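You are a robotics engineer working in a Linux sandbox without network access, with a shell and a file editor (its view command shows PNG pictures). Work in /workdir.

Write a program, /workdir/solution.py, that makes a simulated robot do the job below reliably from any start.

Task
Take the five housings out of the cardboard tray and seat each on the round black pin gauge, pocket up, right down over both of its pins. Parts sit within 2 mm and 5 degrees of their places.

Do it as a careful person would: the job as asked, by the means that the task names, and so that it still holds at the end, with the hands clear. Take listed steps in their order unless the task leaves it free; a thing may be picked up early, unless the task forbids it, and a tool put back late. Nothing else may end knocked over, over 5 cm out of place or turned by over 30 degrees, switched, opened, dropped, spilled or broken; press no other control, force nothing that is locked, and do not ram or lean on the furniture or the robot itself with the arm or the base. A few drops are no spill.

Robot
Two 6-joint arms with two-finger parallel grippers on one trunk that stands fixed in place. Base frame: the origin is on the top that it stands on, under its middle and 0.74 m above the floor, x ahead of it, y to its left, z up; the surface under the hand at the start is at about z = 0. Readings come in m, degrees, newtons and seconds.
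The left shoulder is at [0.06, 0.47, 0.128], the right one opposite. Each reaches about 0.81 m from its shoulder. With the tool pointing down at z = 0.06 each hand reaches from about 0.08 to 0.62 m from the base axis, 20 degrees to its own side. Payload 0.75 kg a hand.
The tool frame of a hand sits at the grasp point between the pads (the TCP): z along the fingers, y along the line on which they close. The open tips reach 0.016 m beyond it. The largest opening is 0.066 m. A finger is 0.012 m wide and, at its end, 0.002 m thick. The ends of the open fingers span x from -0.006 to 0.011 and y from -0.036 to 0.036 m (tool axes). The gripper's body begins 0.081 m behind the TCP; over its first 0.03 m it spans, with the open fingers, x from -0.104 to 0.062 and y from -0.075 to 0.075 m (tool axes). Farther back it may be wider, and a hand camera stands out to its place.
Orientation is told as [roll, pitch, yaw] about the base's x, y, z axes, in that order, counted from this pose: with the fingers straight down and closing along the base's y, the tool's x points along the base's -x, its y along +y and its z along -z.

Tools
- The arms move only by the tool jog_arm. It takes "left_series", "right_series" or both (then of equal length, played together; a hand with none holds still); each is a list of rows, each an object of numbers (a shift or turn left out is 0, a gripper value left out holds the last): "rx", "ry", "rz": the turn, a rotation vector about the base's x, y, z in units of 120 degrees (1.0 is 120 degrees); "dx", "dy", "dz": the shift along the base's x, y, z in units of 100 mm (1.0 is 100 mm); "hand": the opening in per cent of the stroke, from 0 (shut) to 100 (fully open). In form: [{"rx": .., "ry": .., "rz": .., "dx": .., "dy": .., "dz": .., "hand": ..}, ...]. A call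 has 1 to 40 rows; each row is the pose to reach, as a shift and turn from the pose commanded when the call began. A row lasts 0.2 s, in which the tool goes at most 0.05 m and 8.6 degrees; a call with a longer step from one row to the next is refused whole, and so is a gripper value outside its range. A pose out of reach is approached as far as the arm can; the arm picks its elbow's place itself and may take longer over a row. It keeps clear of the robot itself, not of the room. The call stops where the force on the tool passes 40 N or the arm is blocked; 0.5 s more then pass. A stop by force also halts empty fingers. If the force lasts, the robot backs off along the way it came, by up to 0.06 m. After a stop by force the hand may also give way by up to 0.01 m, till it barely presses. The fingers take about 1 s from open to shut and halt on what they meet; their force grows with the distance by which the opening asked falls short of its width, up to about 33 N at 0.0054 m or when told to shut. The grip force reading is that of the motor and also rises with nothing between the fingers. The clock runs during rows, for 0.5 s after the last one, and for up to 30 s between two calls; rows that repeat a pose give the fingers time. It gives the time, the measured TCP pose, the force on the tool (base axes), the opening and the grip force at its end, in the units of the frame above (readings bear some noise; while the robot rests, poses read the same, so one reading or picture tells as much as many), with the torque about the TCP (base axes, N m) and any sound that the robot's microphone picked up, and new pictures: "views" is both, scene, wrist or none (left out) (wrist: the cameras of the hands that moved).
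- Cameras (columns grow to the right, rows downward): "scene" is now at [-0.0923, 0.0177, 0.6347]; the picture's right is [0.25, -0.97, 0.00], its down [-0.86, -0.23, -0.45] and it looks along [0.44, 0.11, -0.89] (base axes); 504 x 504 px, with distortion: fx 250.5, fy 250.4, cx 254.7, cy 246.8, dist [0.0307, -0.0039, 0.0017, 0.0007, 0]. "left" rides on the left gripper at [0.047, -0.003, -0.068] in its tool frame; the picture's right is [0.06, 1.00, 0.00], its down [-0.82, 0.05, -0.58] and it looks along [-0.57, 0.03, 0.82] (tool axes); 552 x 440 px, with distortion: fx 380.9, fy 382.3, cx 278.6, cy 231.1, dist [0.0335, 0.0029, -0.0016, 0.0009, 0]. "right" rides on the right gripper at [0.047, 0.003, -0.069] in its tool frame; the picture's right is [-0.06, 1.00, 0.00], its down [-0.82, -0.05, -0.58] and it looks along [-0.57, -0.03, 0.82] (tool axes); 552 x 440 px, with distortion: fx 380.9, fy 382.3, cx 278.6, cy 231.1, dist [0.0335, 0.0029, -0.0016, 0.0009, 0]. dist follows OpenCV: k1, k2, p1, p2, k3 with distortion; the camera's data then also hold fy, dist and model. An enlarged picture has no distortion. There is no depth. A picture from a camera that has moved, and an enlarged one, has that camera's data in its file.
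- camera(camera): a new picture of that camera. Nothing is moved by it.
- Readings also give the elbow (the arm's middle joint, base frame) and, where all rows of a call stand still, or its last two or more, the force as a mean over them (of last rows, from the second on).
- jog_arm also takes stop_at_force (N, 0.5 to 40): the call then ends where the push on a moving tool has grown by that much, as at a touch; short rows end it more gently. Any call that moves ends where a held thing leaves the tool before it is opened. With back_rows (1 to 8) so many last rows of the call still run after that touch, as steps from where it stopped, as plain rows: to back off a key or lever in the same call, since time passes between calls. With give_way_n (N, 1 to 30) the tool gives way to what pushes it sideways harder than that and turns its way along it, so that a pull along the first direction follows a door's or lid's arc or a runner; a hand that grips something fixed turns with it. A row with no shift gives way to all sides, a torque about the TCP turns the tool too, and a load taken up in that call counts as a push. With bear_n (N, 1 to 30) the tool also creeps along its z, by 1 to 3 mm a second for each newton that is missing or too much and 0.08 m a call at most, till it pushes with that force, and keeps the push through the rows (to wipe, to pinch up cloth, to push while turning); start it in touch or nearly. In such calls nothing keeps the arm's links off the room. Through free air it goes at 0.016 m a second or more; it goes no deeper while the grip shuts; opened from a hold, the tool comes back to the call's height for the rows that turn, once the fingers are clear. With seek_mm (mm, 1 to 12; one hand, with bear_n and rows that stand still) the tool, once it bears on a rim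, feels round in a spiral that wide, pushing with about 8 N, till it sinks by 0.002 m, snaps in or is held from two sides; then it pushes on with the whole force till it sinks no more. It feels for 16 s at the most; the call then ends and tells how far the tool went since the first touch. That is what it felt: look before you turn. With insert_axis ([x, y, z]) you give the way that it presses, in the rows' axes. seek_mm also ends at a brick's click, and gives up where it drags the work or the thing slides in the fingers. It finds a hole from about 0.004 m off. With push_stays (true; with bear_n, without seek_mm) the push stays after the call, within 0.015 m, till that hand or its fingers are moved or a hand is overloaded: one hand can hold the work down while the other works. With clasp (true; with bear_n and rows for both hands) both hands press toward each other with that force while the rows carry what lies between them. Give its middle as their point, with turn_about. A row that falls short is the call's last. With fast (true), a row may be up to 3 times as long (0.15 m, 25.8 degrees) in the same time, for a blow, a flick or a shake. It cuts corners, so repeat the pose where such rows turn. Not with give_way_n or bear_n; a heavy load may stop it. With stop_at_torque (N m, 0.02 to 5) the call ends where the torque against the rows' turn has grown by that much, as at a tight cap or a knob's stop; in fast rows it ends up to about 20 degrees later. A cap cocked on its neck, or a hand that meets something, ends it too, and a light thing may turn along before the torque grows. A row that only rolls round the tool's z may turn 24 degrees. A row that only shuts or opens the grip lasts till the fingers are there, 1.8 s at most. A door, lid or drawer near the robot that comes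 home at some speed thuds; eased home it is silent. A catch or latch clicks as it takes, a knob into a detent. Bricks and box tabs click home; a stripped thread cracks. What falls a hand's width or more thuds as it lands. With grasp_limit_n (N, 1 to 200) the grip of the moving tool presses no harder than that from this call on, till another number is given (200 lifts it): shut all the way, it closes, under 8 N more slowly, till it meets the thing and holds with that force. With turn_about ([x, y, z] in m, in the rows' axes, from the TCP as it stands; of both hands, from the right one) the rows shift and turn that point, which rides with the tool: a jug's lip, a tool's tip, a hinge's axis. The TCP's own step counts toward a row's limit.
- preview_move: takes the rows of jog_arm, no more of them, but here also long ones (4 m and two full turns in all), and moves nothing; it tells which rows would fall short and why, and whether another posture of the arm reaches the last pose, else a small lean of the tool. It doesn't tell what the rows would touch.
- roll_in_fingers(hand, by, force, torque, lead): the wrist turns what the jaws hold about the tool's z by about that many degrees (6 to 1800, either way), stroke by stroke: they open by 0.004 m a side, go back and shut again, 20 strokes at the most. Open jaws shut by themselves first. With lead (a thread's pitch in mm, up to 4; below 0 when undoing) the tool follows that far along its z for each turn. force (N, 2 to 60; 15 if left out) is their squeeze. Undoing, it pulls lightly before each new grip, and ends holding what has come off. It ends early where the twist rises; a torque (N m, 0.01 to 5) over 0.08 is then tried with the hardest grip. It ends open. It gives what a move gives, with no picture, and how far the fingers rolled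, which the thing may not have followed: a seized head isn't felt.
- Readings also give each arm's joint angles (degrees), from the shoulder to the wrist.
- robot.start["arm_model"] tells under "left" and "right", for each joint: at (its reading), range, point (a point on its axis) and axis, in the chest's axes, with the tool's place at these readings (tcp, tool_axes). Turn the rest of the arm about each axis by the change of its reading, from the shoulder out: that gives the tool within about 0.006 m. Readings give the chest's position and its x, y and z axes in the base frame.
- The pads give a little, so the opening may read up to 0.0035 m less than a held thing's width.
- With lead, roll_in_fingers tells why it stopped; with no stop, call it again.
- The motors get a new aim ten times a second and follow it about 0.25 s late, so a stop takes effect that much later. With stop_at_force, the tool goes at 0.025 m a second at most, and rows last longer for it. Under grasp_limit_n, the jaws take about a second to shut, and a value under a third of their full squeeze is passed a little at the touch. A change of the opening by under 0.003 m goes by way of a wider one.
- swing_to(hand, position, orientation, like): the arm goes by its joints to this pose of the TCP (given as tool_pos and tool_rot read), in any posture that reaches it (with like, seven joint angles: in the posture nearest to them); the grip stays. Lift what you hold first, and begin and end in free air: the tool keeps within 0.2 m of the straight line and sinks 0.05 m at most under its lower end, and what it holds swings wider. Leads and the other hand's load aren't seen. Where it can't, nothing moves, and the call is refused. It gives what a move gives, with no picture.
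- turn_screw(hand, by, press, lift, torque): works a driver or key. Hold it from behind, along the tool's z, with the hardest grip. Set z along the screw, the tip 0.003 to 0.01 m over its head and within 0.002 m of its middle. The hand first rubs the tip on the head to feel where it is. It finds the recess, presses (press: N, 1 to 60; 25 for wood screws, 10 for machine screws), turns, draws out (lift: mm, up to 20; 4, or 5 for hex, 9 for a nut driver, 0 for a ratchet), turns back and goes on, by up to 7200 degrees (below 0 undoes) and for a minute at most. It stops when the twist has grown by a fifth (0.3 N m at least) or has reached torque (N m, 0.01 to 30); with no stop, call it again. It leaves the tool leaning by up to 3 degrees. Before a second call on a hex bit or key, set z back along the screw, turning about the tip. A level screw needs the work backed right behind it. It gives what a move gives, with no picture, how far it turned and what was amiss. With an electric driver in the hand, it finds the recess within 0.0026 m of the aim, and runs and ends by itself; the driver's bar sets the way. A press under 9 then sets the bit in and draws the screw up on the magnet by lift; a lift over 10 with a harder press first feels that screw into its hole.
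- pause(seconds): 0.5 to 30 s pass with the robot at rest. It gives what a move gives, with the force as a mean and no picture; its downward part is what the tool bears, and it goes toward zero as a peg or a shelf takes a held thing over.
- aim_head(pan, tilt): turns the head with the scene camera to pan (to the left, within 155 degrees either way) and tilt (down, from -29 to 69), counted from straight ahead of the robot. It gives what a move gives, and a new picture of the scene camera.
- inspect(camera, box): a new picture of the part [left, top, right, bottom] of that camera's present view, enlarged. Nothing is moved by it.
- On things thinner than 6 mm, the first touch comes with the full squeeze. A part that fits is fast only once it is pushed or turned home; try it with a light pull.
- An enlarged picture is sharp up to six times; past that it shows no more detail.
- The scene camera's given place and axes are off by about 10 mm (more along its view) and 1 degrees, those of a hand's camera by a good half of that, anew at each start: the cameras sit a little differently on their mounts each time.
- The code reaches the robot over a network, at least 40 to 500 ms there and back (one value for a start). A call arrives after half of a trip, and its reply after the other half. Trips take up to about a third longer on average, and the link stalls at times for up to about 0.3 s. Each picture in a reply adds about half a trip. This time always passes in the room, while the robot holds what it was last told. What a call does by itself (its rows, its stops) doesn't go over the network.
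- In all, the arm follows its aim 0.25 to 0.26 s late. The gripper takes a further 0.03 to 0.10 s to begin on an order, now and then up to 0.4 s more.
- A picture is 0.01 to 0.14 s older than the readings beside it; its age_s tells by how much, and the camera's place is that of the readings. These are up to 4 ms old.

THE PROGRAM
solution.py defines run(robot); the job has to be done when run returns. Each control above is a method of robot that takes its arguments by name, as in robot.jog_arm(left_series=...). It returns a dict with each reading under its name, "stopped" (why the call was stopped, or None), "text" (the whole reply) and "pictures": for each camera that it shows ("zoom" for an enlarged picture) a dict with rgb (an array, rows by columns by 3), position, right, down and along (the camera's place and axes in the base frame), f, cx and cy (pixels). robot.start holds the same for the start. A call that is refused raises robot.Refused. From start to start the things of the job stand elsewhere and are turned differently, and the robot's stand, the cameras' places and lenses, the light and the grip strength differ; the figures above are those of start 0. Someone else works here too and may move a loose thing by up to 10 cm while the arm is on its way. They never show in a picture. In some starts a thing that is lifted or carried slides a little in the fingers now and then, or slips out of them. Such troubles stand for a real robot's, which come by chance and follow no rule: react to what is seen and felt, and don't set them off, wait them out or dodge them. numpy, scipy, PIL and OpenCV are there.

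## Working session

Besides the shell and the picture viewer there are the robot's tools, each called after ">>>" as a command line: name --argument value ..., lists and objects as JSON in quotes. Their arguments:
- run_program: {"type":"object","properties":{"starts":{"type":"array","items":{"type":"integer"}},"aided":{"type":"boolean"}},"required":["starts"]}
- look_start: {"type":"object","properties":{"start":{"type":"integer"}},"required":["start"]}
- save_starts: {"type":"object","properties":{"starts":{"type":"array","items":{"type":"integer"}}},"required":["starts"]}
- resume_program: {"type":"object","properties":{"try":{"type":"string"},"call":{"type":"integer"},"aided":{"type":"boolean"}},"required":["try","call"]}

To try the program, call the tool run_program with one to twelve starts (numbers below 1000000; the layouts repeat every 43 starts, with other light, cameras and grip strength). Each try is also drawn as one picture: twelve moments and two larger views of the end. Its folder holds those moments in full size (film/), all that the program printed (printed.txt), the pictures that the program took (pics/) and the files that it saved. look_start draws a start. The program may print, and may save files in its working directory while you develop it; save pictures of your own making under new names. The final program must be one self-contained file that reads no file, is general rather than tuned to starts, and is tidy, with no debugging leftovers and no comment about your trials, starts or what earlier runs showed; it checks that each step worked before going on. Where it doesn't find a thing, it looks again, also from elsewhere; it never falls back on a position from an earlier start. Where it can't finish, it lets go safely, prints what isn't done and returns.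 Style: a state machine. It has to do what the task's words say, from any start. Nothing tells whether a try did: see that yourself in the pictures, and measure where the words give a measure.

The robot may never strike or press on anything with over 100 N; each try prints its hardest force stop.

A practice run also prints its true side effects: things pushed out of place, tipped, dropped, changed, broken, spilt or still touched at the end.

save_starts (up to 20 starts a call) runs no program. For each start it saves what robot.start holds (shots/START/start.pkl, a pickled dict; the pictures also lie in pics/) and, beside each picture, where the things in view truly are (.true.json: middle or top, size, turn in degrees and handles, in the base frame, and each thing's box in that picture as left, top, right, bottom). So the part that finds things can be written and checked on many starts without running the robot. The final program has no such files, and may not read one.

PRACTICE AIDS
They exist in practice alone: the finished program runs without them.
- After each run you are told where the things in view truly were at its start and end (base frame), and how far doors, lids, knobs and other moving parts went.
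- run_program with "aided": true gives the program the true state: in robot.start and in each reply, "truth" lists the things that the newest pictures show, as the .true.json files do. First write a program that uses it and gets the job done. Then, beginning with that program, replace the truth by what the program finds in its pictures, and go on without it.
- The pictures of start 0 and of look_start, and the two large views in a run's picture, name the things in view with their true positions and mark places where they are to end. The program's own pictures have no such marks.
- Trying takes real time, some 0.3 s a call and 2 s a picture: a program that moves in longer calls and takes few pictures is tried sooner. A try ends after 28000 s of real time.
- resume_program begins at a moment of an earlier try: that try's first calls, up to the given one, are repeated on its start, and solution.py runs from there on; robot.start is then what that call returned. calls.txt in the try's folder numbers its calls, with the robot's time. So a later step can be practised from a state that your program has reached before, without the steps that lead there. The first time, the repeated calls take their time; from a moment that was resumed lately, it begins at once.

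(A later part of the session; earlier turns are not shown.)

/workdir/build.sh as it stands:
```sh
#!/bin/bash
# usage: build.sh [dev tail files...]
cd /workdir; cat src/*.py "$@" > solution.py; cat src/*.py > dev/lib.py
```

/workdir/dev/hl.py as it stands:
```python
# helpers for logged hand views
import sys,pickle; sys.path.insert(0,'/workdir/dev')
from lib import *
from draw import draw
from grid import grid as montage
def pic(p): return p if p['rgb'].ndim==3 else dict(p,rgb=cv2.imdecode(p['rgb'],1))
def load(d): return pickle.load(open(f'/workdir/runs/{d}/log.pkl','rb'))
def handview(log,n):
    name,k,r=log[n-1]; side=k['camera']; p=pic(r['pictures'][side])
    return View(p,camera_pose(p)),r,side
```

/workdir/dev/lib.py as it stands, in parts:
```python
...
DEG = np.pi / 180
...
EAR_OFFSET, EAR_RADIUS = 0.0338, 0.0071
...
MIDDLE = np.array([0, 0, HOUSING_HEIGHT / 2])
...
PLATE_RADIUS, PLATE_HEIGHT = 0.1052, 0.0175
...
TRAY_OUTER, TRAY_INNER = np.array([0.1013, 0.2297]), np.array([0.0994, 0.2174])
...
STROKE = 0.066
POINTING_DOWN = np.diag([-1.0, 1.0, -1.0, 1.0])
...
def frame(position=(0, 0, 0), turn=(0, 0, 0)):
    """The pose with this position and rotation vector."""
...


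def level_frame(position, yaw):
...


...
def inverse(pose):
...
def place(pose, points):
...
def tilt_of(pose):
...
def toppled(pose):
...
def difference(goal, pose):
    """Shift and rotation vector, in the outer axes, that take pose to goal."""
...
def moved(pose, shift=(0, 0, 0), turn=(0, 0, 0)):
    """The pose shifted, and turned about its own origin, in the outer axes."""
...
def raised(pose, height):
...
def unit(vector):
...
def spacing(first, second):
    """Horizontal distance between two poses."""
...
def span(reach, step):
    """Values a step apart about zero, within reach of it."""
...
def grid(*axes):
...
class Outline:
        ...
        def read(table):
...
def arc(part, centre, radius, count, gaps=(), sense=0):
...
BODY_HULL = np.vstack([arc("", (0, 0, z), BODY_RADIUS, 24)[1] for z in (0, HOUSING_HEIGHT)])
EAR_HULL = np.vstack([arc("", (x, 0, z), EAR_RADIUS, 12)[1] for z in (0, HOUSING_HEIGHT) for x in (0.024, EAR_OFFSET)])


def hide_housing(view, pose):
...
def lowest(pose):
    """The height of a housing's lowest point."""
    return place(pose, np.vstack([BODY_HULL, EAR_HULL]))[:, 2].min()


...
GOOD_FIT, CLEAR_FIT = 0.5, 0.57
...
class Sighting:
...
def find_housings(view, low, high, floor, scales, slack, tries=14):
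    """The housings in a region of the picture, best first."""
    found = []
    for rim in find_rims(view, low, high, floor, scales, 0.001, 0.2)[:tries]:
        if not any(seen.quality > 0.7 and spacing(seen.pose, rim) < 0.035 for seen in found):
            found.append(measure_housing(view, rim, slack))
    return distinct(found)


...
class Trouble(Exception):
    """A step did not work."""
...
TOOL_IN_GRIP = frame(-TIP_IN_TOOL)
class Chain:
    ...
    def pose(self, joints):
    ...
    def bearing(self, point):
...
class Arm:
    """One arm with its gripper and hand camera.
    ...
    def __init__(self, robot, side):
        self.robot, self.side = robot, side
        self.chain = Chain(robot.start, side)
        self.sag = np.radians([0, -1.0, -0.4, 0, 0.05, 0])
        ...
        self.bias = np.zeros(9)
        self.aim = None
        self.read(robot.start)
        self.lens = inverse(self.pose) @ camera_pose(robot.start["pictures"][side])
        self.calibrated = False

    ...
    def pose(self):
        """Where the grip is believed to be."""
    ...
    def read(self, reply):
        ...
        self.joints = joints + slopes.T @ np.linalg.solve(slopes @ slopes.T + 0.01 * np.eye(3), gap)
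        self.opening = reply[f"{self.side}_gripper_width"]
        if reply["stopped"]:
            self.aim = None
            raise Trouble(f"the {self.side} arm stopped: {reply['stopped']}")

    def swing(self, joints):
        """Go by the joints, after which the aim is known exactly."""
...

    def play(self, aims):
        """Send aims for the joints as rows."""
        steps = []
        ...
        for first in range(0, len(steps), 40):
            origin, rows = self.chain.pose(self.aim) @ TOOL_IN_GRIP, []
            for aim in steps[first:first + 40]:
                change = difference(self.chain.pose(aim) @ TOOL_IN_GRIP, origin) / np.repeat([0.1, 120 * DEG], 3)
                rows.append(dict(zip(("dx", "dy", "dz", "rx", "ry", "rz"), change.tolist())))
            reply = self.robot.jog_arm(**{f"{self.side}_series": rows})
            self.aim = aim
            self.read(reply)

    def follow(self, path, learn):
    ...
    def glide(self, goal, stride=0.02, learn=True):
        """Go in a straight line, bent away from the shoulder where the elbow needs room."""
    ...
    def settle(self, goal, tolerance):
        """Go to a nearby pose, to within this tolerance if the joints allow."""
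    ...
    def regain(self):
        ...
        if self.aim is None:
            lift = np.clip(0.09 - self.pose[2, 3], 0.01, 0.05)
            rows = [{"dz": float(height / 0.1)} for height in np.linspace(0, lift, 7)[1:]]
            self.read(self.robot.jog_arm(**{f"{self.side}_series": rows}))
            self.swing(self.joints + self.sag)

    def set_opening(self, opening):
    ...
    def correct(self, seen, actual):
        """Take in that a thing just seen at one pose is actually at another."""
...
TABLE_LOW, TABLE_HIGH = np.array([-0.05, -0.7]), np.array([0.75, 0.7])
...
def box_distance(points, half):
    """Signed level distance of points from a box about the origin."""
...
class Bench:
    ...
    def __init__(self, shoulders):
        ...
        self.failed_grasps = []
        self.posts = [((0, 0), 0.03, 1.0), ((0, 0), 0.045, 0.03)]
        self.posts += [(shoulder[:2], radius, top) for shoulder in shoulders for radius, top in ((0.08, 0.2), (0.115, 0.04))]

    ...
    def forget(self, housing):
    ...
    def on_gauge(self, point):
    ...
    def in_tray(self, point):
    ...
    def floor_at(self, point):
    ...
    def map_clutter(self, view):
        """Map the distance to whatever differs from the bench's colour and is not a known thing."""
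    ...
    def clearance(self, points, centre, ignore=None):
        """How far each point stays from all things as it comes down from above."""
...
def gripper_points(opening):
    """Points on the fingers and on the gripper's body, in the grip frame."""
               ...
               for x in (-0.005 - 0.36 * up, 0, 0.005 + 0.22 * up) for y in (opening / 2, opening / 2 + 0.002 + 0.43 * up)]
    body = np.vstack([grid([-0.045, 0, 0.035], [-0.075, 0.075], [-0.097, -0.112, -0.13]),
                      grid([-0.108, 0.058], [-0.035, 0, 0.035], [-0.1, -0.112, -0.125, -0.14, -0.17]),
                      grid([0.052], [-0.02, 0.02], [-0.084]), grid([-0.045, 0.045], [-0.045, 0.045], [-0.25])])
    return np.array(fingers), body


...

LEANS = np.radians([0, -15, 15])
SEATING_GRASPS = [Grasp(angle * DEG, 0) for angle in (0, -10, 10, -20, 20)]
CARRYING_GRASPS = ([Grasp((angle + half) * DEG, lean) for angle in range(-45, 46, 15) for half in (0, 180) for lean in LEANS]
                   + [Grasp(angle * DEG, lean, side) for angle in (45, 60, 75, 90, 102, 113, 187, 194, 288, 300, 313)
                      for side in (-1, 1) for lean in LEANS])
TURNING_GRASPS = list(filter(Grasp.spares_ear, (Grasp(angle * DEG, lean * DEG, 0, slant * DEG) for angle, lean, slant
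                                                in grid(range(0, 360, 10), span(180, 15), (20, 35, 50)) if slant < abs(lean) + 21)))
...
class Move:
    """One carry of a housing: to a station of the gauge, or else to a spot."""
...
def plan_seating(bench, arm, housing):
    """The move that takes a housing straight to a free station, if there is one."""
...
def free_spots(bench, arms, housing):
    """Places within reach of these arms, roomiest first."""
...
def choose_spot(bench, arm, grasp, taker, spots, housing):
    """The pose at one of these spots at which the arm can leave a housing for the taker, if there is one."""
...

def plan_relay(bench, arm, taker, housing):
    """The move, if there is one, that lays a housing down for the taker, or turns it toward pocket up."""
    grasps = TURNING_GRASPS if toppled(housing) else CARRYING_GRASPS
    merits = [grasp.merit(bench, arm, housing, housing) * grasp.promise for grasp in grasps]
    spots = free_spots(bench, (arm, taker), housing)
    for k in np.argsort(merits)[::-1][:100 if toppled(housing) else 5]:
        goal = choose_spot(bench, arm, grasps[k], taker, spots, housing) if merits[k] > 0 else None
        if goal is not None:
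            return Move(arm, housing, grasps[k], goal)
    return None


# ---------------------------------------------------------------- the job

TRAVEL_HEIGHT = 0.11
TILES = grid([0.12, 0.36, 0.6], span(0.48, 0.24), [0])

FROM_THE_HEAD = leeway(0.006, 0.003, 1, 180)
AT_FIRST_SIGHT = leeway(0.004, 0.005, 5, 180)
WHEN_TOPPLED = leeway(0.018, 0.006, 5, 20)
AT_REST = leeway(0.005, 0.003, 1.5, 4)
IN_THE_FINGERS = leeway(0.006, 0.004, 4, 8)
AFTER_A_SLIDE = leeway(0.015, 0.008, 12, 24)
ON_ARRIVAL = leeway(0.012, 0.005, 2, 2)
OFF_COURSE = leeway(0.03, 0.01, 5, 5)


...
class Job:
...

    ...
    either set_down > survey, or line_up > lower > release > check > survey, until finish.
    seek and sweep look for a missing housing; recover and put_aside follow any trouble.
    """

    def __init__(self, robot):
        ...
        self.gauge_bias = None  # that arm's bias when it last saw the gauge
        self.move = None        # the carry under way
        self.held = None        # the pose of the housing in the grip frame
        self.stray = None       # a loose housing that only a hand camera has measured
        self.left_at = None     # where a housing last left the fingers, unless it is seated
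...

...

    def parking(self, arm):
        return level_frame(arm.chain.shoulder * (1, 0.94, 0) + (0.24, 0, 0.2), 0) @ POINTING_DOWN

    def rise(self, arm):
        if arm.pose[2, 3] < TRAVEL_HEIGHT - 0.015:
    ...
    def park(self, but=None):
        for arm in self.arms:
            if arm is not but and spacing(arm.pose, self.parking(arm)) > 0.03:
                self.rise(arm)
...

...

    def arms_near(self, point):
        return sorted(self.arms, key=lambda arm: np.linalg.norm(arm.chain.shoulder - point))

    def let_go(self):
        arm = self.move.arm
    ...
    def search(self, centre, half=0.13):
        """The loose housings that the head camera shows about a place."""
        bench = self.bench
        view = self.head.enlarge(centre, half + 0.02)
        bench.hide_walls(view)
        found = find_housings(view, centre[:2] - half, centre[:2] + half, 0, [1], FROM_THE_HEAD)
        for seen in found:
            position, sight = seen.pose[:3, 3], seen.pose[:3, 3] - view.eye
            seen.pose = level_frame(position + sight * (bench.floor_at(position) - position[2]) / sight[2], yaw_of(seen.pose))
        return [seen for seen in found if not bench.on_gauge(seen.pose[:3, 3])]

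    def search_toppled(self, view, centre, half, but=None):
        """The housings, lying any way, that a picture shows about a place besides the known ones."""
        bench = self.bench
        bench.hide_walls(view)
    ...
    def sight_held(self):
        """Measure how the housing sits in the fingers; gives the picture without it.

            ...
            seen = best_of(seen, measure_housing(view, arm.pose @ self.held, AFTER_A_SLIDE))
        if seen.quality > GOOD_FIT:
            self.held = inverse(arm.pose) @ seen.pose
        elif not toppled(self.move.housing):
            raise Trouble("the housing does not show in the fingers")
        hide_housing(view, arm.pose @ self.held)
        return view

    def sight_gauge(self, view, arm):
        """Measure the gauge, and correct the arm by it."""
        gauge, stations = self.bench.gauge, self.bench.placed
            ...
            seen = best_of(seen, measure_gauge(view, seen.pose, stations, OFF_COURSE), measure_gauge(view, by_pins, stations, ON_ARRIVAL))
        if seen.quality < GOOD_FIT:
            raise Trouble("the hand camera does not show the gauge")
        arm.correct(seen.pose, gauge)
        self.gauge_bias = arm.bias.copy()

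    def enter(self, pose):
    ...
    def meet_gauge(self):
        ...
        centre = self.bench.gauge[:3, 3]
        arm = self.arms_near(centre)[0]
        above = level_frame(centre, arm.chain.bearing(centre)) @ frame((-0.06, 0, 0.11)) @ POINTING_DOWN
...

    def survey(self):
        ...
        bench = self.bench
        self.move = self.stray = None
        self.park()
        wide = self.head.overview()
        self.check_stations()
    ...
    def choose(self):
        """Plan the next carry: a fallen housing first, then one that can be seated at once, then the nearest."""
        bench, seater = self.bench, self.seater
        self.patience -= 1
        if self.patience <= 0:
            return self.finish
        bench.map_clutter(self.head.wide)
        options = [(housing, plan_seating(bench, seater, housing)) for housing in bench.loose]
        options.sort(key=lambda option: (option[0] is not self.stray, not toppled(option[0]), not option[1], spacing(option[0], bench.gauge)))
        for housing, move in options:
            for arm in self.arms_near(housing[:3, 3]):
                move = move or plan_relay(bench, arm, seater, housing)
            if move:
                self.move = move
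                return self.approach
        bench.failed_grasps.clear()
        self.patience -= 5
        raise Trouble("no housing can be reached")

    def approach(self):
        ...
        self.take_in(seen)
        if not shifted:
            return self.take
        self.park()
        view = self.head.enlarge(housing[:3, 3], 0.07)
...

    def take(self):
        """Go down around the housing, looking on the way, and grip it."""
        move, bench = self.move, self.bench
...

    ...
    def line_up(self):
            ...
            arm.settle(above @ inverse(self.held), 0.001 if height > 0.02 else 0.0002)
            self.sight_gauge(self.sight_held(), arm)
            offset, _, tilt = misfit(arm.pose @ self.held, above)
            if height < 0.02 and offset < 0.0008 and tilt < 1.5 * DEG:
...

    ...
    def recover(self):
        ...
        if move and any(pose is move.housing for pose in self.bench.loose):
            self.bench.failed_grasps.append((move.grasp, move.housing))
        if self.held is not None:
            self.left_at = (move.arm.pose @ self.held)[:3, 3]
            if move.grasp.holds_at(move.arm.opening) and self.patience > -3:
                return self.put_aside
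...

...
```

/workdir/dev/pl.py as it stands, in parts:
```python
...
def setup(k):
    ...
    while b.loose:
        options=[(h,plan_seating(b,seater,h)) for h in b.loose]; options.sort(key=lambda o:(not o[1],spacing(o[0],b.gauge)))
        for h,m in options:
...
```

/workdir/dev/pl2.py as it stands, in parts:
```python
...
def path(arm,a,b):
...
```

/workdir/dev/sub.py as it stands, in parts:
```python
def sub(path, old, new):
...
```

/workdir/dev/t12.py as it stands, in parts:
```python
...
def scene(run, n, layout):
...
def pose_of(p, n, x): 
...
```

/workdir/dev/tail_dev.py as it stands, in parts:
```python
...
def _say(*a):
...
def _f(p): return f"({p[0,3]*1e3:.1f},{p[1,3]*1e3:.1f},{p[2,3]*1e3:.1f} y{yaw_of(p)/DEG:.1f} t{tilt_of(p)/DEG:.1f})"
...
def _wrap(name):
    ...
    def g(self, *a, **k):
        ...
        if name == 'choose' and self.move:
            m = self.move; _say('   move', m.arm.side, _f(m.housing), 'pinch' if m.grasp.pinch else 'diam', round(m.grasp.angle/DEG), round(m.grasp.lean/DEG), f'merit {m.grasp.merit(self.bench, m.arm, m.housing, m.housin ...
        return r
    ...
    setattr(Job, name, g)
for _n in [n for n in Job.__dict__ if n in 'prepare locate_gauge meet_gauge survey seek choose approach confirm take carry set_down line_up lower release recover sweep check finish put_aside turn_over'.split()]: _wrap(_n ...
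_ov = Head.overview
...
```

```bash
cd /workdir && cp -r src src_old4 && cat dev/sub.py && cat > dev/e1.py <<'EOF'
from sub import *
sub(C, '''        self.opening = reply[f"{self.side}_gripper_width"]
        if reply["stopped"]:
            self.aim = None
            raise Trouble(f"the {self.side} arm stopped: {reply['stopped']}")
''', '''        self.opening = reply[f"{self.side}_gripper_width"]
        self.fell_short = any("out of reach" in key for key in reply)
        if reply["stopped"] or self.fell_short:
            self.aim = None
            raise Trouble(f"the {self.side} arm stopped: {reply['stopped'] or 'a pose is out of its reach'}")
''')
sub(C, '''        self.aim = None
        self.read(robot.start)
''', '''        self.aim = None
        self.parking = level_frame(self.chain.shoulder * (1, 0.94, 0) + (0.24, 0, 0.2), 0) @ POINTING_DOWN
        self.read(robot.start)
''')
sub(C, '''            origin, rows = self.chain.pose(self.aim) @ TOOL_IN_GRIP, []
            for aim in steps[first:first + 40]:
                change = difference(self.chain.pose(aim) @ TOOL_IN_GRIP, origin) / np.repeat([0.1, 120 * DEG], 3)
                rows.append(dict(zip(("dx", "dy", "dz", "rx", "ry", "rz"), change.tolist())))
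            reply = self.robot.jog_arm(**{f"{self.side}_series": rows})
            self.aim = aim
            self.read(reply)
''', '''            part, origin = steps[first:first + 40], self.chain.pose(self.aim) @ TOOL_IN_GRIP
            self.jog([difference(self.chain.pose(aim) @ TOOL_IN_GRIP, origin) for aim in part])
            self.aim = part[-1]
''')
sub(C, '''    def play(self, aims):
''', '''    def jog(self, changes):
        """Send shifts and turns of the tool as rows."""
        rows = np.array(changes) / np.repeat([0.1, 120 * DEG], 3)
        rows = [dict(zip(("dx", "dy", "dz", "rx", "ry", "rz"), row)) for row in rows.tolist()]
        self.aim = None
        self.read(self.robot.jog_arm(**{f"{self.side}_series": rows}))

    def play(self, aims):
''')
sub(C, '''            lift = np.clip(0.09 - self.pose[2, 3], 0.01, 0.05)
            rows = [{"dz": float(height / 0.1)} for height in np.linspace(0, lift, 7)[1:]]
            self.read(self.robot.jog_arm(**{f"{self.side}_series": rows}))
''', '''            back = 0.03 * self.fell_short * unit(difference(self.parking, self.pose)[:2])
            self.jog(np.linspace(0, np.r_[back, np.clip(0.09 - self.pose[2, 3], 0.01, 0.05), 0, 0, 0], 7)[1:])
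''')
sub(F, '''    def parking(self, arm):
        return level_frame(arm.chain.shoulder * (1, 0.94, 0) + (0.24, 0, 0.2), 0) @ POINTING_DOWN

''', '')
s=open(F).read().replace('self.parking(arm)','arm.parking'); open(F,'w').write(s)
sub(D, '''        self.posts = [((0, 0), 0.03, 1.0), ((0, 0), 0.045, 0.03)]
''', '''        self.posts = [((0, 0), 0.048, 0.03)] + [((x, 0), 0.035, 1.0) for x in (0, -0.04, -0.08)]
''')
sub(E, '''    body = np.vstack([grid([-0.045, 0, 0.035], [-0.075, 0.075], [-0.097, -0.112, -0.13]),
                      grid([-0.108, 0.058], [-0.035, 0, 0.035], [-0.1, -0.112, -0.125, -0.14, -0.17]),
                      grid([0.052], [-0.02, 0.02], [-0.084]), grid([-0.045, 0.045], [-0.045, 0.045], [-0.25])])
''', '''    body = np.vstack([grid([-0.045, 0, 0.035], [-0.075, 0.075], [-0.097, -0.112, -0.13]),
                      grid([-0.108, 0.058], [-0.035, 0, 0.035], [-0.1, -0.112, -0.125, -0.14, -0.17]),
                      grid([-0.075, -0.04, 0, 0.03], [-0.035, 0, 0.035], [-0.1]),
                      grid([0.052], [-0.02, 0.02], [-0.084]), grid([-0.045, 0.045], [-0.045, 0.045], [-0.25])])
''')
sub(E, '''LEANS = np.radians([0, -15, 15])
''', '''class Shove(Grasp):
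    """The shut fingers, set down behind a housing so as to push it along a level way."""

    def __init__(self, housing, way, yaw):
        middle, hull = place(housing, MIDDLE), place(housing, HULL)
        behind = np.max((middle - hull) @ way + 0.43 * np.maximum(hull[:, 2] - middle[2], 0)) + 0.008
        self.grip = inverse(housing) @ level_frame(middle - behind * way, yaw) @ POINTING_DOWN
        self.fingers, self.body = gripper_points(0)
        self.pinch = False


LEANS = np.radians([0, -15, 15])
''')
sub(B, '''for x in (0.024, EAR_OFFSET)])
''', '''for x in (0.024, EAR_OFFSET)])
HULL = np.vstack([BODY_HULL, EAR_HULL])
''')
sub(B, 'place(pose, np.vstack([BODY_HULL, EAR_HULL]))[:, 2].min()', 'place(pose, HULL)[:, 2].min()')
sub(E, '''    grasps = TURNING_GRASPS if toppled(housing) else CARRYING_GRASPS
    merits = [grasp.merit(bench, arm, housing, housing) * grasp.promise for grasp in grasps]
    spots = free_spots(bench, (arm, taker), housing)
    for k in np.argsort(merits)[::-1][:100 if toppled(housing) else 5]:
        goal = choose_spot(bench, arm, grasps[k], taker, spots, housing) if merits[k] > 0 else None
        if goal is not None:
            return Move(arm, housing, grasps[k], goal)
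    return None
''', '''    merits = [grasp.merit(bench, arm, housing, housing) * grasp.promise for grasp in grasps]
    spots = free_spots(bench, (arm, taker), housing)
    for k in np.argsort(merits)[::-1][:len(grasps) // 13]:
        goal = choose_spot(bench, arm, grasps[k], taker, spots, housing) if merits[k] > 0 else None
        if goal is not None:
            return Move(arm, housing, grasps[k], goal)
    return None


def plan_shove(bench, arm, housing):
    """The push, if there is one, that brings a housing from a tight place to the most room."""
    middle, options = place(housing, MIDDLE), []
    for heading, length in grid(np.arange(0, 360, 15) * DEG, [0.04, 0.07]):
        way = np.array([np.cos(heading), np.sin(heading), 0])
        track = (*middle[:2], lowest(housing)) + np.linspace(0, length * way, 8)
        room = np.minimum(bench.clearance(track, middle, housing), track[:, 0])
        for yaw in arm.chain.bearing(middle) + span(90 * DEG, 30 * DEG) if room.min() > min(room[0], 0.03) - 0.003 else ():
            shove = Shove(housing, way, yaw)
            merit = min(shove.merit(bench, arm, moved(housing, shift), housing) for shift in np.linspace(0, length * way, 4))
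            if merit > 0:
                options.append((min(room[-1], 0.06) + merit, Move(arm, housing, shove, moved(housing, length * way))))
    return max(options, key=lambda option: option[0])[1] if options else None
''')
sub(E, 'def plan_relay(bench, arm, taker, housing):', 'def plan_relay(bench, arm, taker, housing, grasps):')
sub(F, '''        bench, seater = self.bench, self.seater
        self.patience -= 1
        if self.patience <= 0:
            return self.finish
        bench.map_clutter(self.head.wide)
        options = [(housing, plan_seating(bench, seater, housing)) for housing in bench.loose]
        options.sort(key=lambda option: (option[0] is not self.stray, not toppled(option[0]), not option[1], spacing(option[0], bench.gauge)))
        for housing, move in options:
            for arm in self.arms_near(housing[:3, 3]):
                move = move or plan_relay(bench, arm, seater, housing)
            if move:
                self.move = move
                return self.approach
        bench.failed_grasps.clear()
        self.patience -= 5
        raise Trouble("no housing can be reached")
''', '''        bench = self.bench
        self.patience -= 1
        if self.patience <= 0:
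            return self.finish
        bench.map_clutter(self.head.wide)
        self.move = next(filter(None, plans(bench, self.seater, self.arms, self.stray)), None)
        if self.move:
            return self.approach
        self.left_at, bench.loose, bench.failed_grasps = bench.loose[0][:3, 3], [], []
        self.patience -= 5
        raise Trouble("no housing can be reached")
''')
sub(F, '''        """Plan the next carry: a fallen housing first, then one that can be seated at once, then the nearest."""
''', '''        """Plan the next move."""
''')
s=open(E).read().rstrip('\n')+'''


def nearer_first(arms, point):
    return sorted(arms, key=lambda arm: np.linalg.norm(arm.chain.shoulder - point))


def plans(bench, seater, arms, stray):
    """Moves, or None where there is none, in the order in which they are wanted.

    A fallen housing comes first, then one that can be seated at once, then the nearest.
    """
    def relays(housing, grasps):
        return (plan_relay(bench, arm, seater, housing, grasps) for arm in nearer_first(arms, housing[:3, 3]))

    def rescues(housing):
        yield from relays(housing, TURNING_GRASPS)
        yield from (plan_shove(bench, arm, housing) for arm in nearer_first(arms, housing[:3, 3]))

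    options = [(housing, plan_seating(bench, seater, housing)) for housing in bench.loose]
    options.sort(key=lambda option: (option[0] is not stray, not toppled(option[0]), not option[1], spacing(option[0], bench.gauge)))
    for housing, seating in options:
        yield seating
        yield from rescues(housing) if toppled(housing) else relays(housing, CARRYING_GRASPS)
    for housing, _ in options:
        yield from relays(housing, CARRYING_GRASPS) if toppled(housing) else rescues(housing)


'''
open(E,'w').write(s)
sub(F, '''    def arms_near(self, point):
        return sorted(self.arms, key=lambda arm: np.linalg.norm(arm.chain.shoulder - point))

''', '')
s=open(F).read().replace('self.arms_near(','nearer_first(self.arms, '); open(F,'w').write(s)
sub(F, '''        self.move = self.stray = None
        self.park()
''', '''        self.move = None
        self.park()
''')
sub(F, '''        found = []
        for centre in likely +''', '''        found = [Sighting(pose, CLEAR_FIT) for pose in bench.loose if pose is self.stray or toppled(pose)]
        for centre in likely +''')
sub(F, '''        if not shifted:
            return self.take
''', '''        if not shifted:
            return self.shove if isinstance(move.grasp, Shove) else self.take
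''')
sub(F, '''    def take(self):
''', '''    def shove(self):
        """Push the housing out of its tight place with the shut fingers."""
        move = self.move
        arm, start = move.arm, move.housing @ move.grasp.grip
        arm.set_opening(0)
        arm.settle(raised(start, 0.06), 0.002)
        arm.glide(start, 0.008, learn=False)
        if arm.pose[2, 3] > start[2, 3] + 0.006:
            raise Trouble("the fingers do not get down behind the housing")
        arm.glide(move.goal @ move.grasp.grip, 0.005, learn=False)
        self.bench.forget(move.housing)
        self.left_at = move.goal[:3, 3]
        return self.survey

    def take(self):
''')
sub(F, '''            self.sight_gauge(self.sight_held(), arm)
            gap = misfit''', '''            self.sight_gauge(self.sight_held(), arm, needed=False)
            gap = misfit''')
sub(F, '''    def sight_gauge(self, view, arm):
''', '''    def sight_gauge(self, view, arm, needed=True):
''')
sub(F, '''        if seen.quality < GOOD_FIT:
            raise Trouble("the hand camera does not show the gauge")
        arm.correct(seen.pose, gauge)
        self.gauge_bias = arm.bias.copy()
''', '''        if seen.quality > GOOD_FIT:
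            arm.correct(seen.pose, gauge)
            self.gauge_bias = arm.bias.copy()
        elif needed:
            raise Trouble("the hand camera does not show the gauge")
''')
sub(F, '''            self.bench.failed_grasps.append((move.grasp, move.housing))
''', '''            self.bench.failed_grasps.append((move.grasp, move.housing))
            self.bench.forget(move.housing)
            self.left_at = move.housing[:3, 3]
''')
sub(F, '''    seek and sweep look for a missing housing; recover and put_aside follow any trouble.
''', '''    seek and sweep look for a missing housing, and shove frees one that cannot be gripped;
    recover and put_aside follow any trouble.
''')
EOF
cd dev && python e1.py && cd .. && sed -i "s/put_aside turn_over/put_aside shove/; s/'pinch' if m.grasp.pinch else 'diam', round(m.grasp.angle\/DEG), round(m.grasp.lean\/DEG)/*(['shove'] if isinstance(m.grasp, Shove) else ['pinch' if m.grasp.pinch else 'diam', round(m.grasp.angle\/DEG), round(m.grasp.lean\/DEG)])/" dev/tail_dev.py && ./build.sh dev/tail_dev.py && cat dev/t8.py && python -c "
import sys; sys.path.insert(0,'dev')
from lib import *
print(len(CARRYING_GRASPS), len(TURNING_GRASPS))"
```

```text
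def sub(path, old, new):
    s=open(path).read(); assert s.count(old)==1,(path,old,s.count(old)); open(path,'w').write(s.replace(old,new))
A,B,C,D,E,F=['/workdir/src/'+n+'.py' for n in('a_geometry','b_vision','c_arm','d_bench','e_plan','f_job')]
from pl import *
import multiprocessing as mp
def one(seed):
    rng=np.random.default_rng(seed); k=int(rng.integers(43)); b,arms,seater,leaf=setup(k)
    h0=b.loose.pop(int(rng.integers(len(b.loose))))
    for _ in range(int(rng.integers(4))): b.loose.pop(int(rng.integers(len(b.loose))))
    kind=['edge','edge','upside'][seed%3]
    for _ in range(1000):
        u=rng.uniform(0,1); c=h0[:3,3]*(1-u*0.6)+b.gauge[:3,3]*u*0.6+np.r_[rng.normal(0,0.03,2),0]
        R=level_frame((*c[:2],0),rng.uniform(0,7))@(frame(turn=(0,np.pi/2,0))@level_frame((0,0,0),rng.choice([-1,1])*57.4*DEG) if kind=='edge' else frame(turn=(0,np.pi,0)))@frame(-MIDDLE)
        h=raised(R,b.floor_at(c)-lowest(R))
        pts=place(h,np.vstack([BODY_HULL,EAR_HULL]))
        if not b.on_gauge(c) and b.clearance(pts,c).min()>0: break
    gap=b.clearance(pts,c).min()
    b.loose.append(h); txt=f'{seed} L{k} {kind} {c[:2]} gap{gap*1e3:.0f}:'; t=time.time()
    for step in range(5):
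        m=None
        for a in sorted(arms,key=lambda a:np.linalg.norm(a.chain.shoulder-h[:3,3])): m=m or plan_relay(b,a,seater,h)
        if not m: txt+=' STUCK'; break
        g=m.grasp; txt+=f" {m.arm.side[0]} a{g.angle/DEG:.0f} l{g.lean/DEG:.0f} slant{tilt_of(h@g.grip@POINTING_DOWN)/DEG:.0f} m{g.merit(b,m.arm,h,h)*1e3:.1f} ->t{tilt_of(m.goal)/DEG:.0f} u{unrest(m.goal)*1e3:.0f};"
        if tilt_of(m.goal)<65*DEG: break
        b.forget(h); m.goal=moved(m.goal,turn=np.cross((0,0,1),m.goal[:3,2])/np.sin(tilt_of(m.goal))*((90 if tilt_of(m.goal)<108*DEG else 180)*DEG-tilt_of(m.goal))); m.goal=raised(m.goal,b.floor_at(m.goal[:3,3])-lowest(m.goal)); h=min((m.goal@frame(MIDDLE)@level_frame((0,0,0),y*DEG)@frame(-MIDDLE) for y in sorted(range(-90,90),key=abs)),key=lambda p:round(unrest(p),4)); h=raised(h,lowest(m.goal)-lowest(h)); b.loose.append(h)
    return txt+f' {time.time()-t:.0f}s'
if __name__=='__main__':
    for k in range(43): setup(k)
    with mp.Pool(2) as P:
        for t in P.imap(one,range(int(sys.argv[1]),int(sys.argv[2]))): print(t,flush=True)
108 1288
```

```bash
cd /workdir/dev && python - <<'EOF'
s=open('pl.py').read()
old=s[s.index("        options=[(h,plan_seating"):s.index("        if not m: txt")]
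s=s.replace(old,"        m=next(filter(None,plans(b,seater,arms,None)),None); h=m and m.housing\n")
open('pl.py','w').write(s)
EOF
cat > t13.py <<'EOF'
from pl import *
import multiprocessing as mp, t12
def desc(m,b):
    if not m: return 'STUCK'
    g,h=m.grasp,m.housing
    if isinstance(g,Shove): return f"{m.arm.side[0]} SHOVE {(m.goal-h)[:2,3]} m{g.merit(b,m.arm,h,h)*1e3:.1f}"
    return f"{m.arm.side[0]} {'p' if g.pinch else 'd'} a{g.angle/DEG:.0f} l{g.lean/DEG:.0f} slant{tilt_of(h@g.grip@POINTING_DOWN)/DEG:.0f} m{g.merit(b,m.arm,h,h)*1e3:.1f} ->t{tilt_of(m.goal)/DEG:.0f}"
def one(seed):
    rng=np.random.default_rng(seed); k=int(rng.integers(43)); b,arms,seater,leaf=setup(k)
    h0=b.loose[int(rng.integers(5))]; b.loose=[]
    kind=['edge','lean','pole','lean'][seed%4]
    for _ in range(100000):
        u=rng.uniform(0,1); c=h0[:3,3]*(1-u*0.8)+b.gauge[:3,3]*u*0.8+np.r_[rng.normal(0,0.04,2),0]
        tilt=90 if kind=='edge' else rng.choice([rng.uniform(45,80),rng.uniform(100,135)])
        R=level_frame((*c[:2],0),rng.uniform(0,7))@frame(turn=(0,tilt*DEG,0))@level_frame((0,0,0),rng.choice([-1,1])*57.4*DEG if kind=='edge' else rng.uniform(90,270)*DEG)@frame(-MIDDLE)
        if kind=='pole':
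            a=rng.uniform(-1.3,1.3); c=rng.uniform(0.066,0.1)*np.array([np.cos(a),np.sin(a),0]); R=level_frame(c,rng.uniform(0,7))
        h=raised(R,b.floor_at(c)-lowest(R)); pts=place(h,HULL)
        it=place(inverse(b.tray),pts); wall=-box_distance(it,TRAY_INNER) if b.in_tray(c) else box_distance(it,TRAY_OUTER)
        wall=np.where(pts[:,2]>0.05,1,wall); gap=b.clearance(pts,c).min()
        if kind=='pole':
            if b.clearance(pts,c).min()>-0.008 and wall.min()>0: break
        elif not b.on_gauge(c) and gap>-0.0005 and (wall.min()<0.012 if kind=='edge' else wall.min()<0.001 and pts[wall.argmin(),2]>0.03): break
    b.loose.append(h); t=time.time()
    m=next(filter(None,plans(b,seater,arms,None)),None)
    return f'{seed} L{k} {kind} t{tilt_of(h)/DEG:.0f} {c[:2]} {"in" if b.in_tray(c) else "out"}: {desc(m,b)} {time.time()-t:.0f}s'
if __name__=='__main__':
    b, arms, seater = t12.scene('021_start69', 321, 69%43)
    h = t12.pose_of((261.4,-108.4,23.4), (-0.54,-0.78,0.32), (-0.19,0.48,0.86)); b.loose=[h]
    print('69', desc(next(filter(None,plans(b,seater,arms,None)),None),b))
    b, arms, seater = t12.scene('021_start73', 500, 73%43)
    print('73', desc(next(filter(None,plans(b,seater,arms,None)),None),b))
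    for k in range(43): setup(k)
    with mp.Pool(2) as P:
        for t in P.imap(one,range(int(sys.argv[1]),int(sys.argv[2]))): print(t,flush=True)
EOF
OMP_NUM_THREADS=1 OPENBLAS_NUM_THREADS=1 timeout 550 python t13.py 0 48
```

```text
69 r SHOVE [-0.068 -0.018] m6.9
73 STUCK
0 L36 edge t90 [0.371 0.026] out: STUCK 4s
1 L20 lean t62 [0.315 0.033] in: l d a10 l45 slant46 m1.2 ->t10 1s
2 L36 pole t0 [0.078 0.034] out: l d a-45 l15 slant15 m4.3 ->t0 1s
3 L34 lean t50 [ 0.294 -0.024] in: r p a113 l15 slant36 m2.3 ->t0 6s
4 L31 edge t90 [ 0.24  -0.119] out: r d a60 l-60 slant30 m2.8 ->t10 1s
5 L28 lean t102 [ 0.233 -0.051] out: r d a190 l-120 slant32 m1.9 ->t70 1s
6 L19 pole t0 [0.041 0.052] out: l d a10 l30 slant30 m4.3 ->t0 2s
7 L40 lean t115 [0.426 0.155] in: l d a320 l-120 slant47 m0.4 ->t70 1s
8 L30 edge t90 [ 0.277 -0.029] in: r SHOVE [0.018 0.068] m10.8 3s
9 L18 lean t50 [ 0.276 -0.004] in: l d a200 l-15 slant38 m4.6 ->t0 2s
10 L33 pole t0 [0.035 0.087] out: l p a194 l15 slant15 m4.2 ->t0 2s
11 L5 lean t48 [0.161 0.02 ] in: l d a50 l-30 slant38 m1.2 ->t0 1s
12 L26 edge t90 [0.29  0.161] in: l d a310 l-105 slant17 m3.2 ->t70 3s
13 L38 lean t52 [ 0.224 -0.063] in: r SHOVE [0.049 0.049] m0.1 1s
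14 L6 pole t0 [0.09  0.017] out: l d a-15 l15 slant15 m6.0 ->t0 1s
15 L40 lean t122 [0.411 0.038] in: STUCK 3s
16 L23 edge t90 [ 0.231 -0.015] in: STUCK 3s
17 L31 lean t103 [ 0.27  -0.118] out: r SHOVE [-0.07  0.  ] m8.5 1s
18 L38 pole t0 [ 0.043 -0.064] out: r d a15 l15 slant15 m1.7 ->t0 1s
19 L25 lean t115 [ 0.31  -0.021] in: r SHOVE [0.035 0.02 ] m11.5 2s
20 L38 edge t90 [ 0.214 -0.073] in: STUCK 2s
21 L12 lean t73 [ 0.339 -0.039] in: r SHOVE [0.035 0.02 ] m3.1 3s
22 L33 pole t0 [0.086 0.012] out: l d a-15 l15 slant15 m4.6 ->t0 1s
23 L1 lean t112 [0.256 0.006] in: l SHOVE [-0.061 -0.035] m2.6 2s
24 L16 edge t90 [ 0.357 -0.061] in: r d a50 l-60 slant31 m2.5 ->t10 1s
25 L21 lean t71 [0.368 0.001] in: STUCK 4s
26 L37 pole t0 [ 0.055 -0.062] out: r d a165 l15 slant15 m3.6 ->t0 2s
27 L0 lean t66 [0.326 0.009] out: r d a210 l-30 slant38 m1.9 ->t0 1s
28 L28 edge t90 [ 0.179 -0.002] out: l d a310 l-75 slant17 m6.2 ->t40 1s
29 L40 lean t127 [0.298 0.19 ] in: l d a300 l-120 slant43 m1.4 ->t70 0s
30 L4 pole t0 [0.072 0.018] out: l p a60 l15 slant15 m0.7 ->t0 1s
31 L23 lean t68 [0.217 0.012] in: l SHOVE [ 0.   -0.04] m4.4 2s
32 L37 edge t90 [ 0.382 -0.053] out: STUCK 2s
33 L37 lean t66 [ 0.374 -0.001] in: l p a300 l15 slant51 m1.3 ->t0 4s
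34 L2 pole t0 [0.035 0.091] out: l d a150 l15 slant15 m6.4 ->t0 1s
35 L4 lean t63 [ 0.267 -0.017] in: l d a170 l-45 slant39 m0.3 ->t0 1s
36 L16 edge t90 [0.179 0.192] in: l d a120 l105 slant15 m4.1 ->t70 1s
37 L6 lean t68 [0.399 0.003] in: r d a170 l-45 slant43 m0.2 ->t0 1s
38 L10 pole t0 [ 0.071 -0.003] out: r p a60 l15 slant15 m0.4 ->t0 2s
39 L42 lean t62 [ 0.328 -0.069] in: r SHOVE [0.068 0.018] m2.9 3s
40 L24 edge t90 [ 0.292 -0.088] in: r d a230 l105 slant17 m1.4 ->t70 1s
41 L28 lean t115 [0.199 0.019] out: l SHOVE [ 0.   -0.07] m7.5 3s
42 L3 pole t0 [ 0.078 -0.01 ] out: r d a-15 l15 slant15 m1.0 ->t0 3s
43 L21 lean t58 [0.352 0.013] in: l d a220 l-30 slant28 m2.2 ->t0 1s
44 L28 edge t90 [0.291 0.39 ] in: l SHOVE [ 0.068 -0.018] m10.6 2s
45 L39 lean t76 [0.217 0.161] in: l d a160 l-45 slant48 m0.0 ->t0 1s
46 L21 pole t0 [0.077 0.058] out: l d a210 l15 slant15 m5.9 ->t0 1s
47 L4 lean t109 [ 0.295 -0.02 ] in: r SHOVE [0.068 0.018] m5.0 2s
```

```bash
cd /workdir/dev && cat > t14.py <<'EOF'
from t13 import *
import t13, lib
got=[]
def spy(b,seater,arms,stray):
    got.append((b,arms)); return iter([None])
t13.plans=spy
for s in map(int,sys.argv[1:]): one(s)
b, arms, seater = t12.scene('021_start73', 500, 73%43); got.append((b,arms))
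ims=[]
for b,arms in got:
    h=b.loose[0]; c=place(h,MIDDLE); S=1400; N=400
    im=np.full((N,N,3),255,np.uint8)
    P=lambda p: np.round(np.c_[N/2-(p[:,1]-c[1])*S, N/2-(p[:,0]-c[0])*S]).astype(np.int32)
    yy,xx=np.mgrid[:N,:N]; pts=np.c_[(c[0]-(yy.ravel()-N/2)/S),(c[1]-(xx.ravel()-N/2)/S)]
    cl=ndimage.map_coordinates(b.clutter,((pts-TABLE_LOW)/b.MAP_STEP).T,order=1,mode='nearest').reshape(N,N); im[cl<0]=(255,200,200)
    for half in (TRAY_OUTER,TRAY_INNER): cv2.polylines(im,[P(place(b.tray,np.c_[half*[(1,1),(1,-1),(-1,-1),(-1,1)],np.zeros(4)]))],True,(160,100,0),1)
    cv2.polylines(im,[P(place(b.gauge,arc('',(0,0,0),PLATE_RADIUS,60)[1]))],True,(0,0,0),1)
    for m,r,t in b.posts: cv2.polylines(im,[P(arc('',(*m,0),r,30)[1])],True,(120,120,120),1)
    for hull in (BODY_HULL,EAR_HULL):
        w=place(h,hull)
        for p,q in zip(P(w),w): cv2.circle(im,tuple(map(int,p)),2,(int(np.clip(q[2]/0.055,0,1)*255),0,255-int(np.clip(q[2]/0.055,0,1)*255)),-1)
    ims.append(im)
montage(ims,4,330,'/workdir/view/a.png')
EOF
python t14.py 0 15 16 20 25 32
```

```text
(no output)
```

View /workdir/view/a.png

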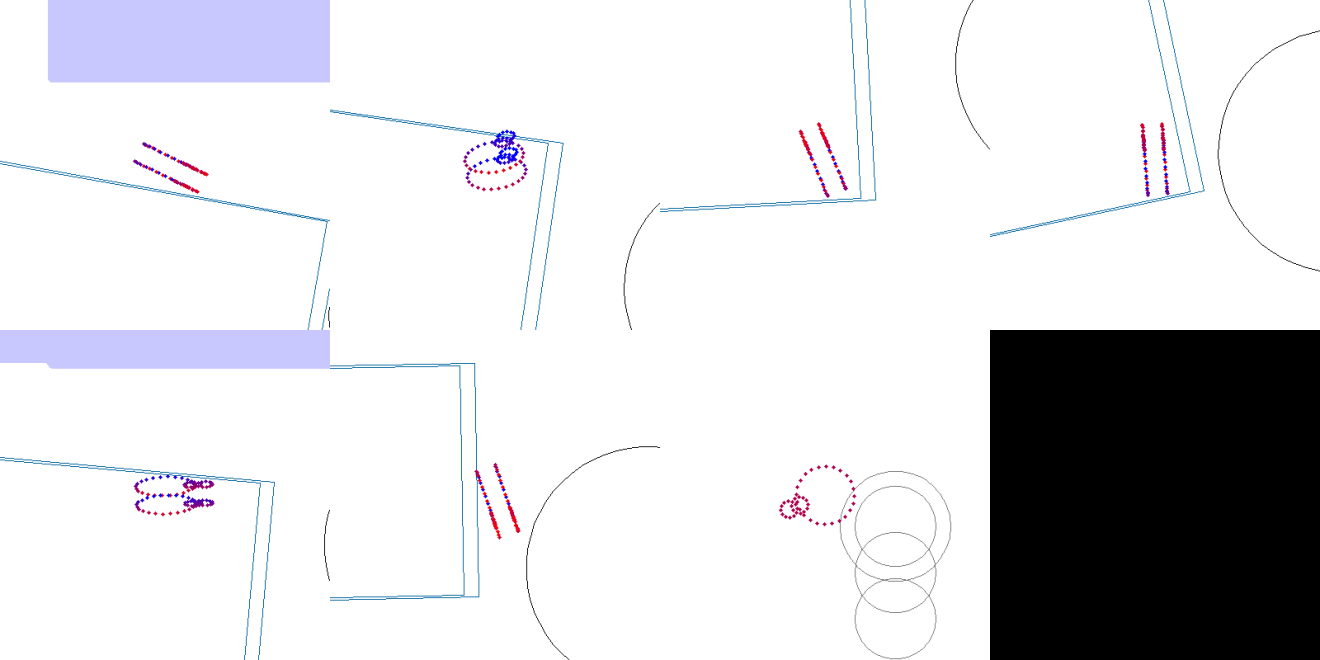

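```bash
cd /workdir/dev && cat > e2.py <<'EOF'
from sub import *
sub(E, '''    def __init__(self, housing, way, yaw):
        middle, hull = place(housing, MIDDLE), place(housing, HULL)
        behind = np.max((middle - hull) @ way + 0.43 * np.maximum(hull[:, 2] - middle[2], 0)) + 0.008
        self.grip = inverse(housing) @ level_frame(middle - behind * way, yaw) @ POINTING_DOWN
        self.fingers, self.body = gripper_points(0)
        self.pinch = False
''', '''    pinch = False
    fingers, body = gripper_points(0)

    def __init__(self, housing, way, height, yaw, lean):
        tip, hull = place(housing, MIDDLE) + (0, 0, height), place(housing, HULL)
        behind = np.max((tip - hull) @ way + 0.43 * np.maximum(hull[:, 2] - tip[2], 0)) + 0.007
        self.grip = inverse(housing) @ frame(tip - behind * way, lean * way) @ level_frame((0, 0, 0), yaw) @ POINTING_DOWN
''')
sub(E, '''    middle, options = place(housing, MIDDLE), []
''', '''    middle, options = place(housing, MIDDLE), []
    postures = grid([0, 0.55 * (middle[2] - lowest(housing))], arm.chain.bearing(middle) + span(90 * DEG, 30 * DEG), LEANS)
''')
sub(E, '''        for yaw in arm.chain.bearing(middle) + span(90 * DEG, 30 * DEG) if room.min() > min(room[0], 0.03) - 0.003 else ():
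            shove = Shove(housing, way, yaw)
''', '''        for posture in postures if room.min() > min(room[0], 0.03) - 0.003 else ():
            shove = Shove(housing, way, *posture)
''')
EOF
python e2.py; cd ..; ./build.sh dev/tail_dev.py; cd dev; cat > t15.py <<'EOF'
from t13 import *
import collections
for s in (0,15,16,20,25,32,8,13,17): print(one(s))
b, arms, seater = t12.scene('021_start73', 500, 73%43); h=b.loose[0]
for a in arms:
    c=collections.Counter(); best=[]
    for g in TURNING_GRASPS+CARRYING_GRASPS:
        w,v = t12.why(g,b,a,h); c[w]+=1
        if w=='gap': best.append((min(v[0]-3,0.4*(v[1]-5)).round(1),tuple(map(float,v)), round(g.angle/DEG), round(g.lean/DEG), g.pinch))
    print(a.side, c, *sorted(set(best))[::-1][:5], sep='\n')
EOF
python t15.py
```

```text
0 L36 edge t90 [0.371 0.026] out: l SHOVE [0.018 0.068] m1.2 7s
15 L40 lean t122 [0.411 0.038] in: STUCK 7s
16 L23 edge t90 [ 0.231 -0.015] in: STUCK 8s
20 L38 edge t90 [ 0.214 -0.073] in: STUCK 9s
25 L21 lean t71 [0.368 0.001] in: l SHOVE [-0.01  -0.039] m4.0 6s
32 L37 edge t90 [ 0.382 -0.053] out: r SHOVE [0.07 0.  ] m6.2 4s
8 L30 edge t90 [ 0.277 -0.029] in: r SHOVE [0.035 0.061] m8.3 8s
13 L38 lean t52 [ 0.224 -0.063] in: r SHOVE [0.049 0.049] m6.0 7s
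17 L31 lean t103 [ 0.27  -0.118] out: r SHOVE [-0.07  0.  ] m11.9 3s
left
Counter({'slant': 978, 'gap': 262, 'reserve': 108, 'floor': 48})
(np.float64(-0.8), (14.8, 3.0, 1.0, 15.0), 45, 15, True)
(np.float64(-1.8), (19.9, 0.4, 1.0, 15.0), -45, 15, False)
(np.float64(-1.8), (17.4, 0.6, 1.0, 15.0), 320, 15, False)
(np.float64(-4.5), (4.0, -6.2, 1.0, 15.0), 194, 15, True)
(np.float64(-5.1), (4.7, -7.7, 1.0, 15.0), 75, 15, True)
right
Counter({'slant': 978, 'reserve': 204, 'gap': 166, 'floor': 48})
(np.float64(-4.5), (4.0, -6.2, 1.0, 15.0), 194, 15, True)
(np.float64(-6.5), (0.0, -11.2, 1.0, 15.0), 187, 15, True)
(np.float64(-7.4), (16.8, -13.6, 1.0, 0.0), 300, 0, True)
(np.float64(-7.4), (15.6, -13.6, 1.0, 0.0), 300, 0, True)
(np.float64(-8.3), (19.5, -15.8, 1.0, 15.0), 313, -15, True)
```

```bash
cd /workdir/dev && cat > e3.py <<'EOF'
from sub import *
sub(D, '''[((0, 0), 0.048, 0.03)] + [((x, 0), 0.035, 1.0) for x in (0, -0.04, -0.08)]
''', '''[((0, 0), 0.046, 0.03)] + [((-0.2 * z, 0), 0.033, z + 0.04) for z in (0.03, 0.1, 0.18, 0.3)]
''')
EOF
python e3.py; cd ..; ./build.sh dev/tail_dev.py; cd dev; python - <<'EOF'
from t13 import *
b, arms, seater = t12.scene('021_start73', 500, 73%43)
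print('73', desc(next(filter(None,plans(b,seater,arms,None)),None),b))
EOF
(OMP_NUM_THREADS=1 OPENBLAS_NUM_THREADS=1 python pl.py $(seq 0 21) > /tmp/p1.txt & OMP_NUM_THREADS=1 OPENBLAS_NUM_THREADS=1 python pl.py $(seq 22 42) > /tmp/p2.txt; wait); cat /tmp/p1.txt /tmp/p2.txt | grep -c . ; cat /tmp/p1.txt /tmp/p2.txt | grep "STUCK\|[pd]-\?[34][05](" ; head -3 /tmp/p1.txt
cat > tail_drop2.py <<'EOF'

_glide = Arm.glide
def glide(self, goal, stride=0.02, learn=True):
    job = _S['job']
    if _S.get('state') == 'carry' and stride == 0.02 and _S.get('drops', 0) < 3 and not toppled(job.move.housing) and not job.bench.on_gauge(job.move.housing[:3, 3]):
        rng = _S.setdefault('rng', np.random.default_rng(int(abs(job.bench.gauge[0, 3]) * 1e7) % 100000))
        b = job.bench; d = goal[:3, 3] - self.pose[:3, 3]; h = (self.pose @ job.held)[:3, 3]
        shares = np.linspace(0, 1, 200); pts = place(inverse(b.tray), h + shares[:, None] * d)
        wall = np.abs(0.5 * (box_distance(pts, TRAY_OUTER) + box_distance(pts, TRAY_INNER)))
        ok = shares[(wall > 0.006) & (wall < 0.024)]
        if len(ok) and rng.uniform() < 0.8:
            _glide(self, moved(goal, -(1 - rng.choice(ok)) * d * (1, 1, 0), (0, 0, rng.normal(0, 0.2))))
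            _S['drops'] = _S.get('drops', 0) + 1; _say('MISCHIEF drop', _f(self.pose @ job.held), 'tray', _f(b.tray), list(b.placed))
            self.set_opening(STROKE)
            raise Trouble('dropped')
    return _glide(self, goal, stride, learn)
Arm.glide = glide
EOF
cd ..; ./build.sh dev/tail_dev.py dev/tail_drop2.py
```

```text
73 l d a-45 l15 slant15 m1.7 ->t0
43
0: g[ 0.319 -0.134]  lp(8,e87) S ld(12,e109) S ld(12,e33) S ld(12,e67) S lp(8,e65) S
1: g[0.163 0.223]  S rd(12,e113) S rd(12,e85) S rd(11,e9) S rp(8,e37) S
2: g[ 0.292 -0.143]  lp(8,e106) S ld15(9,e129) S lp(8,e19) S ld(12,e62) S ld15(9,e43) S
```

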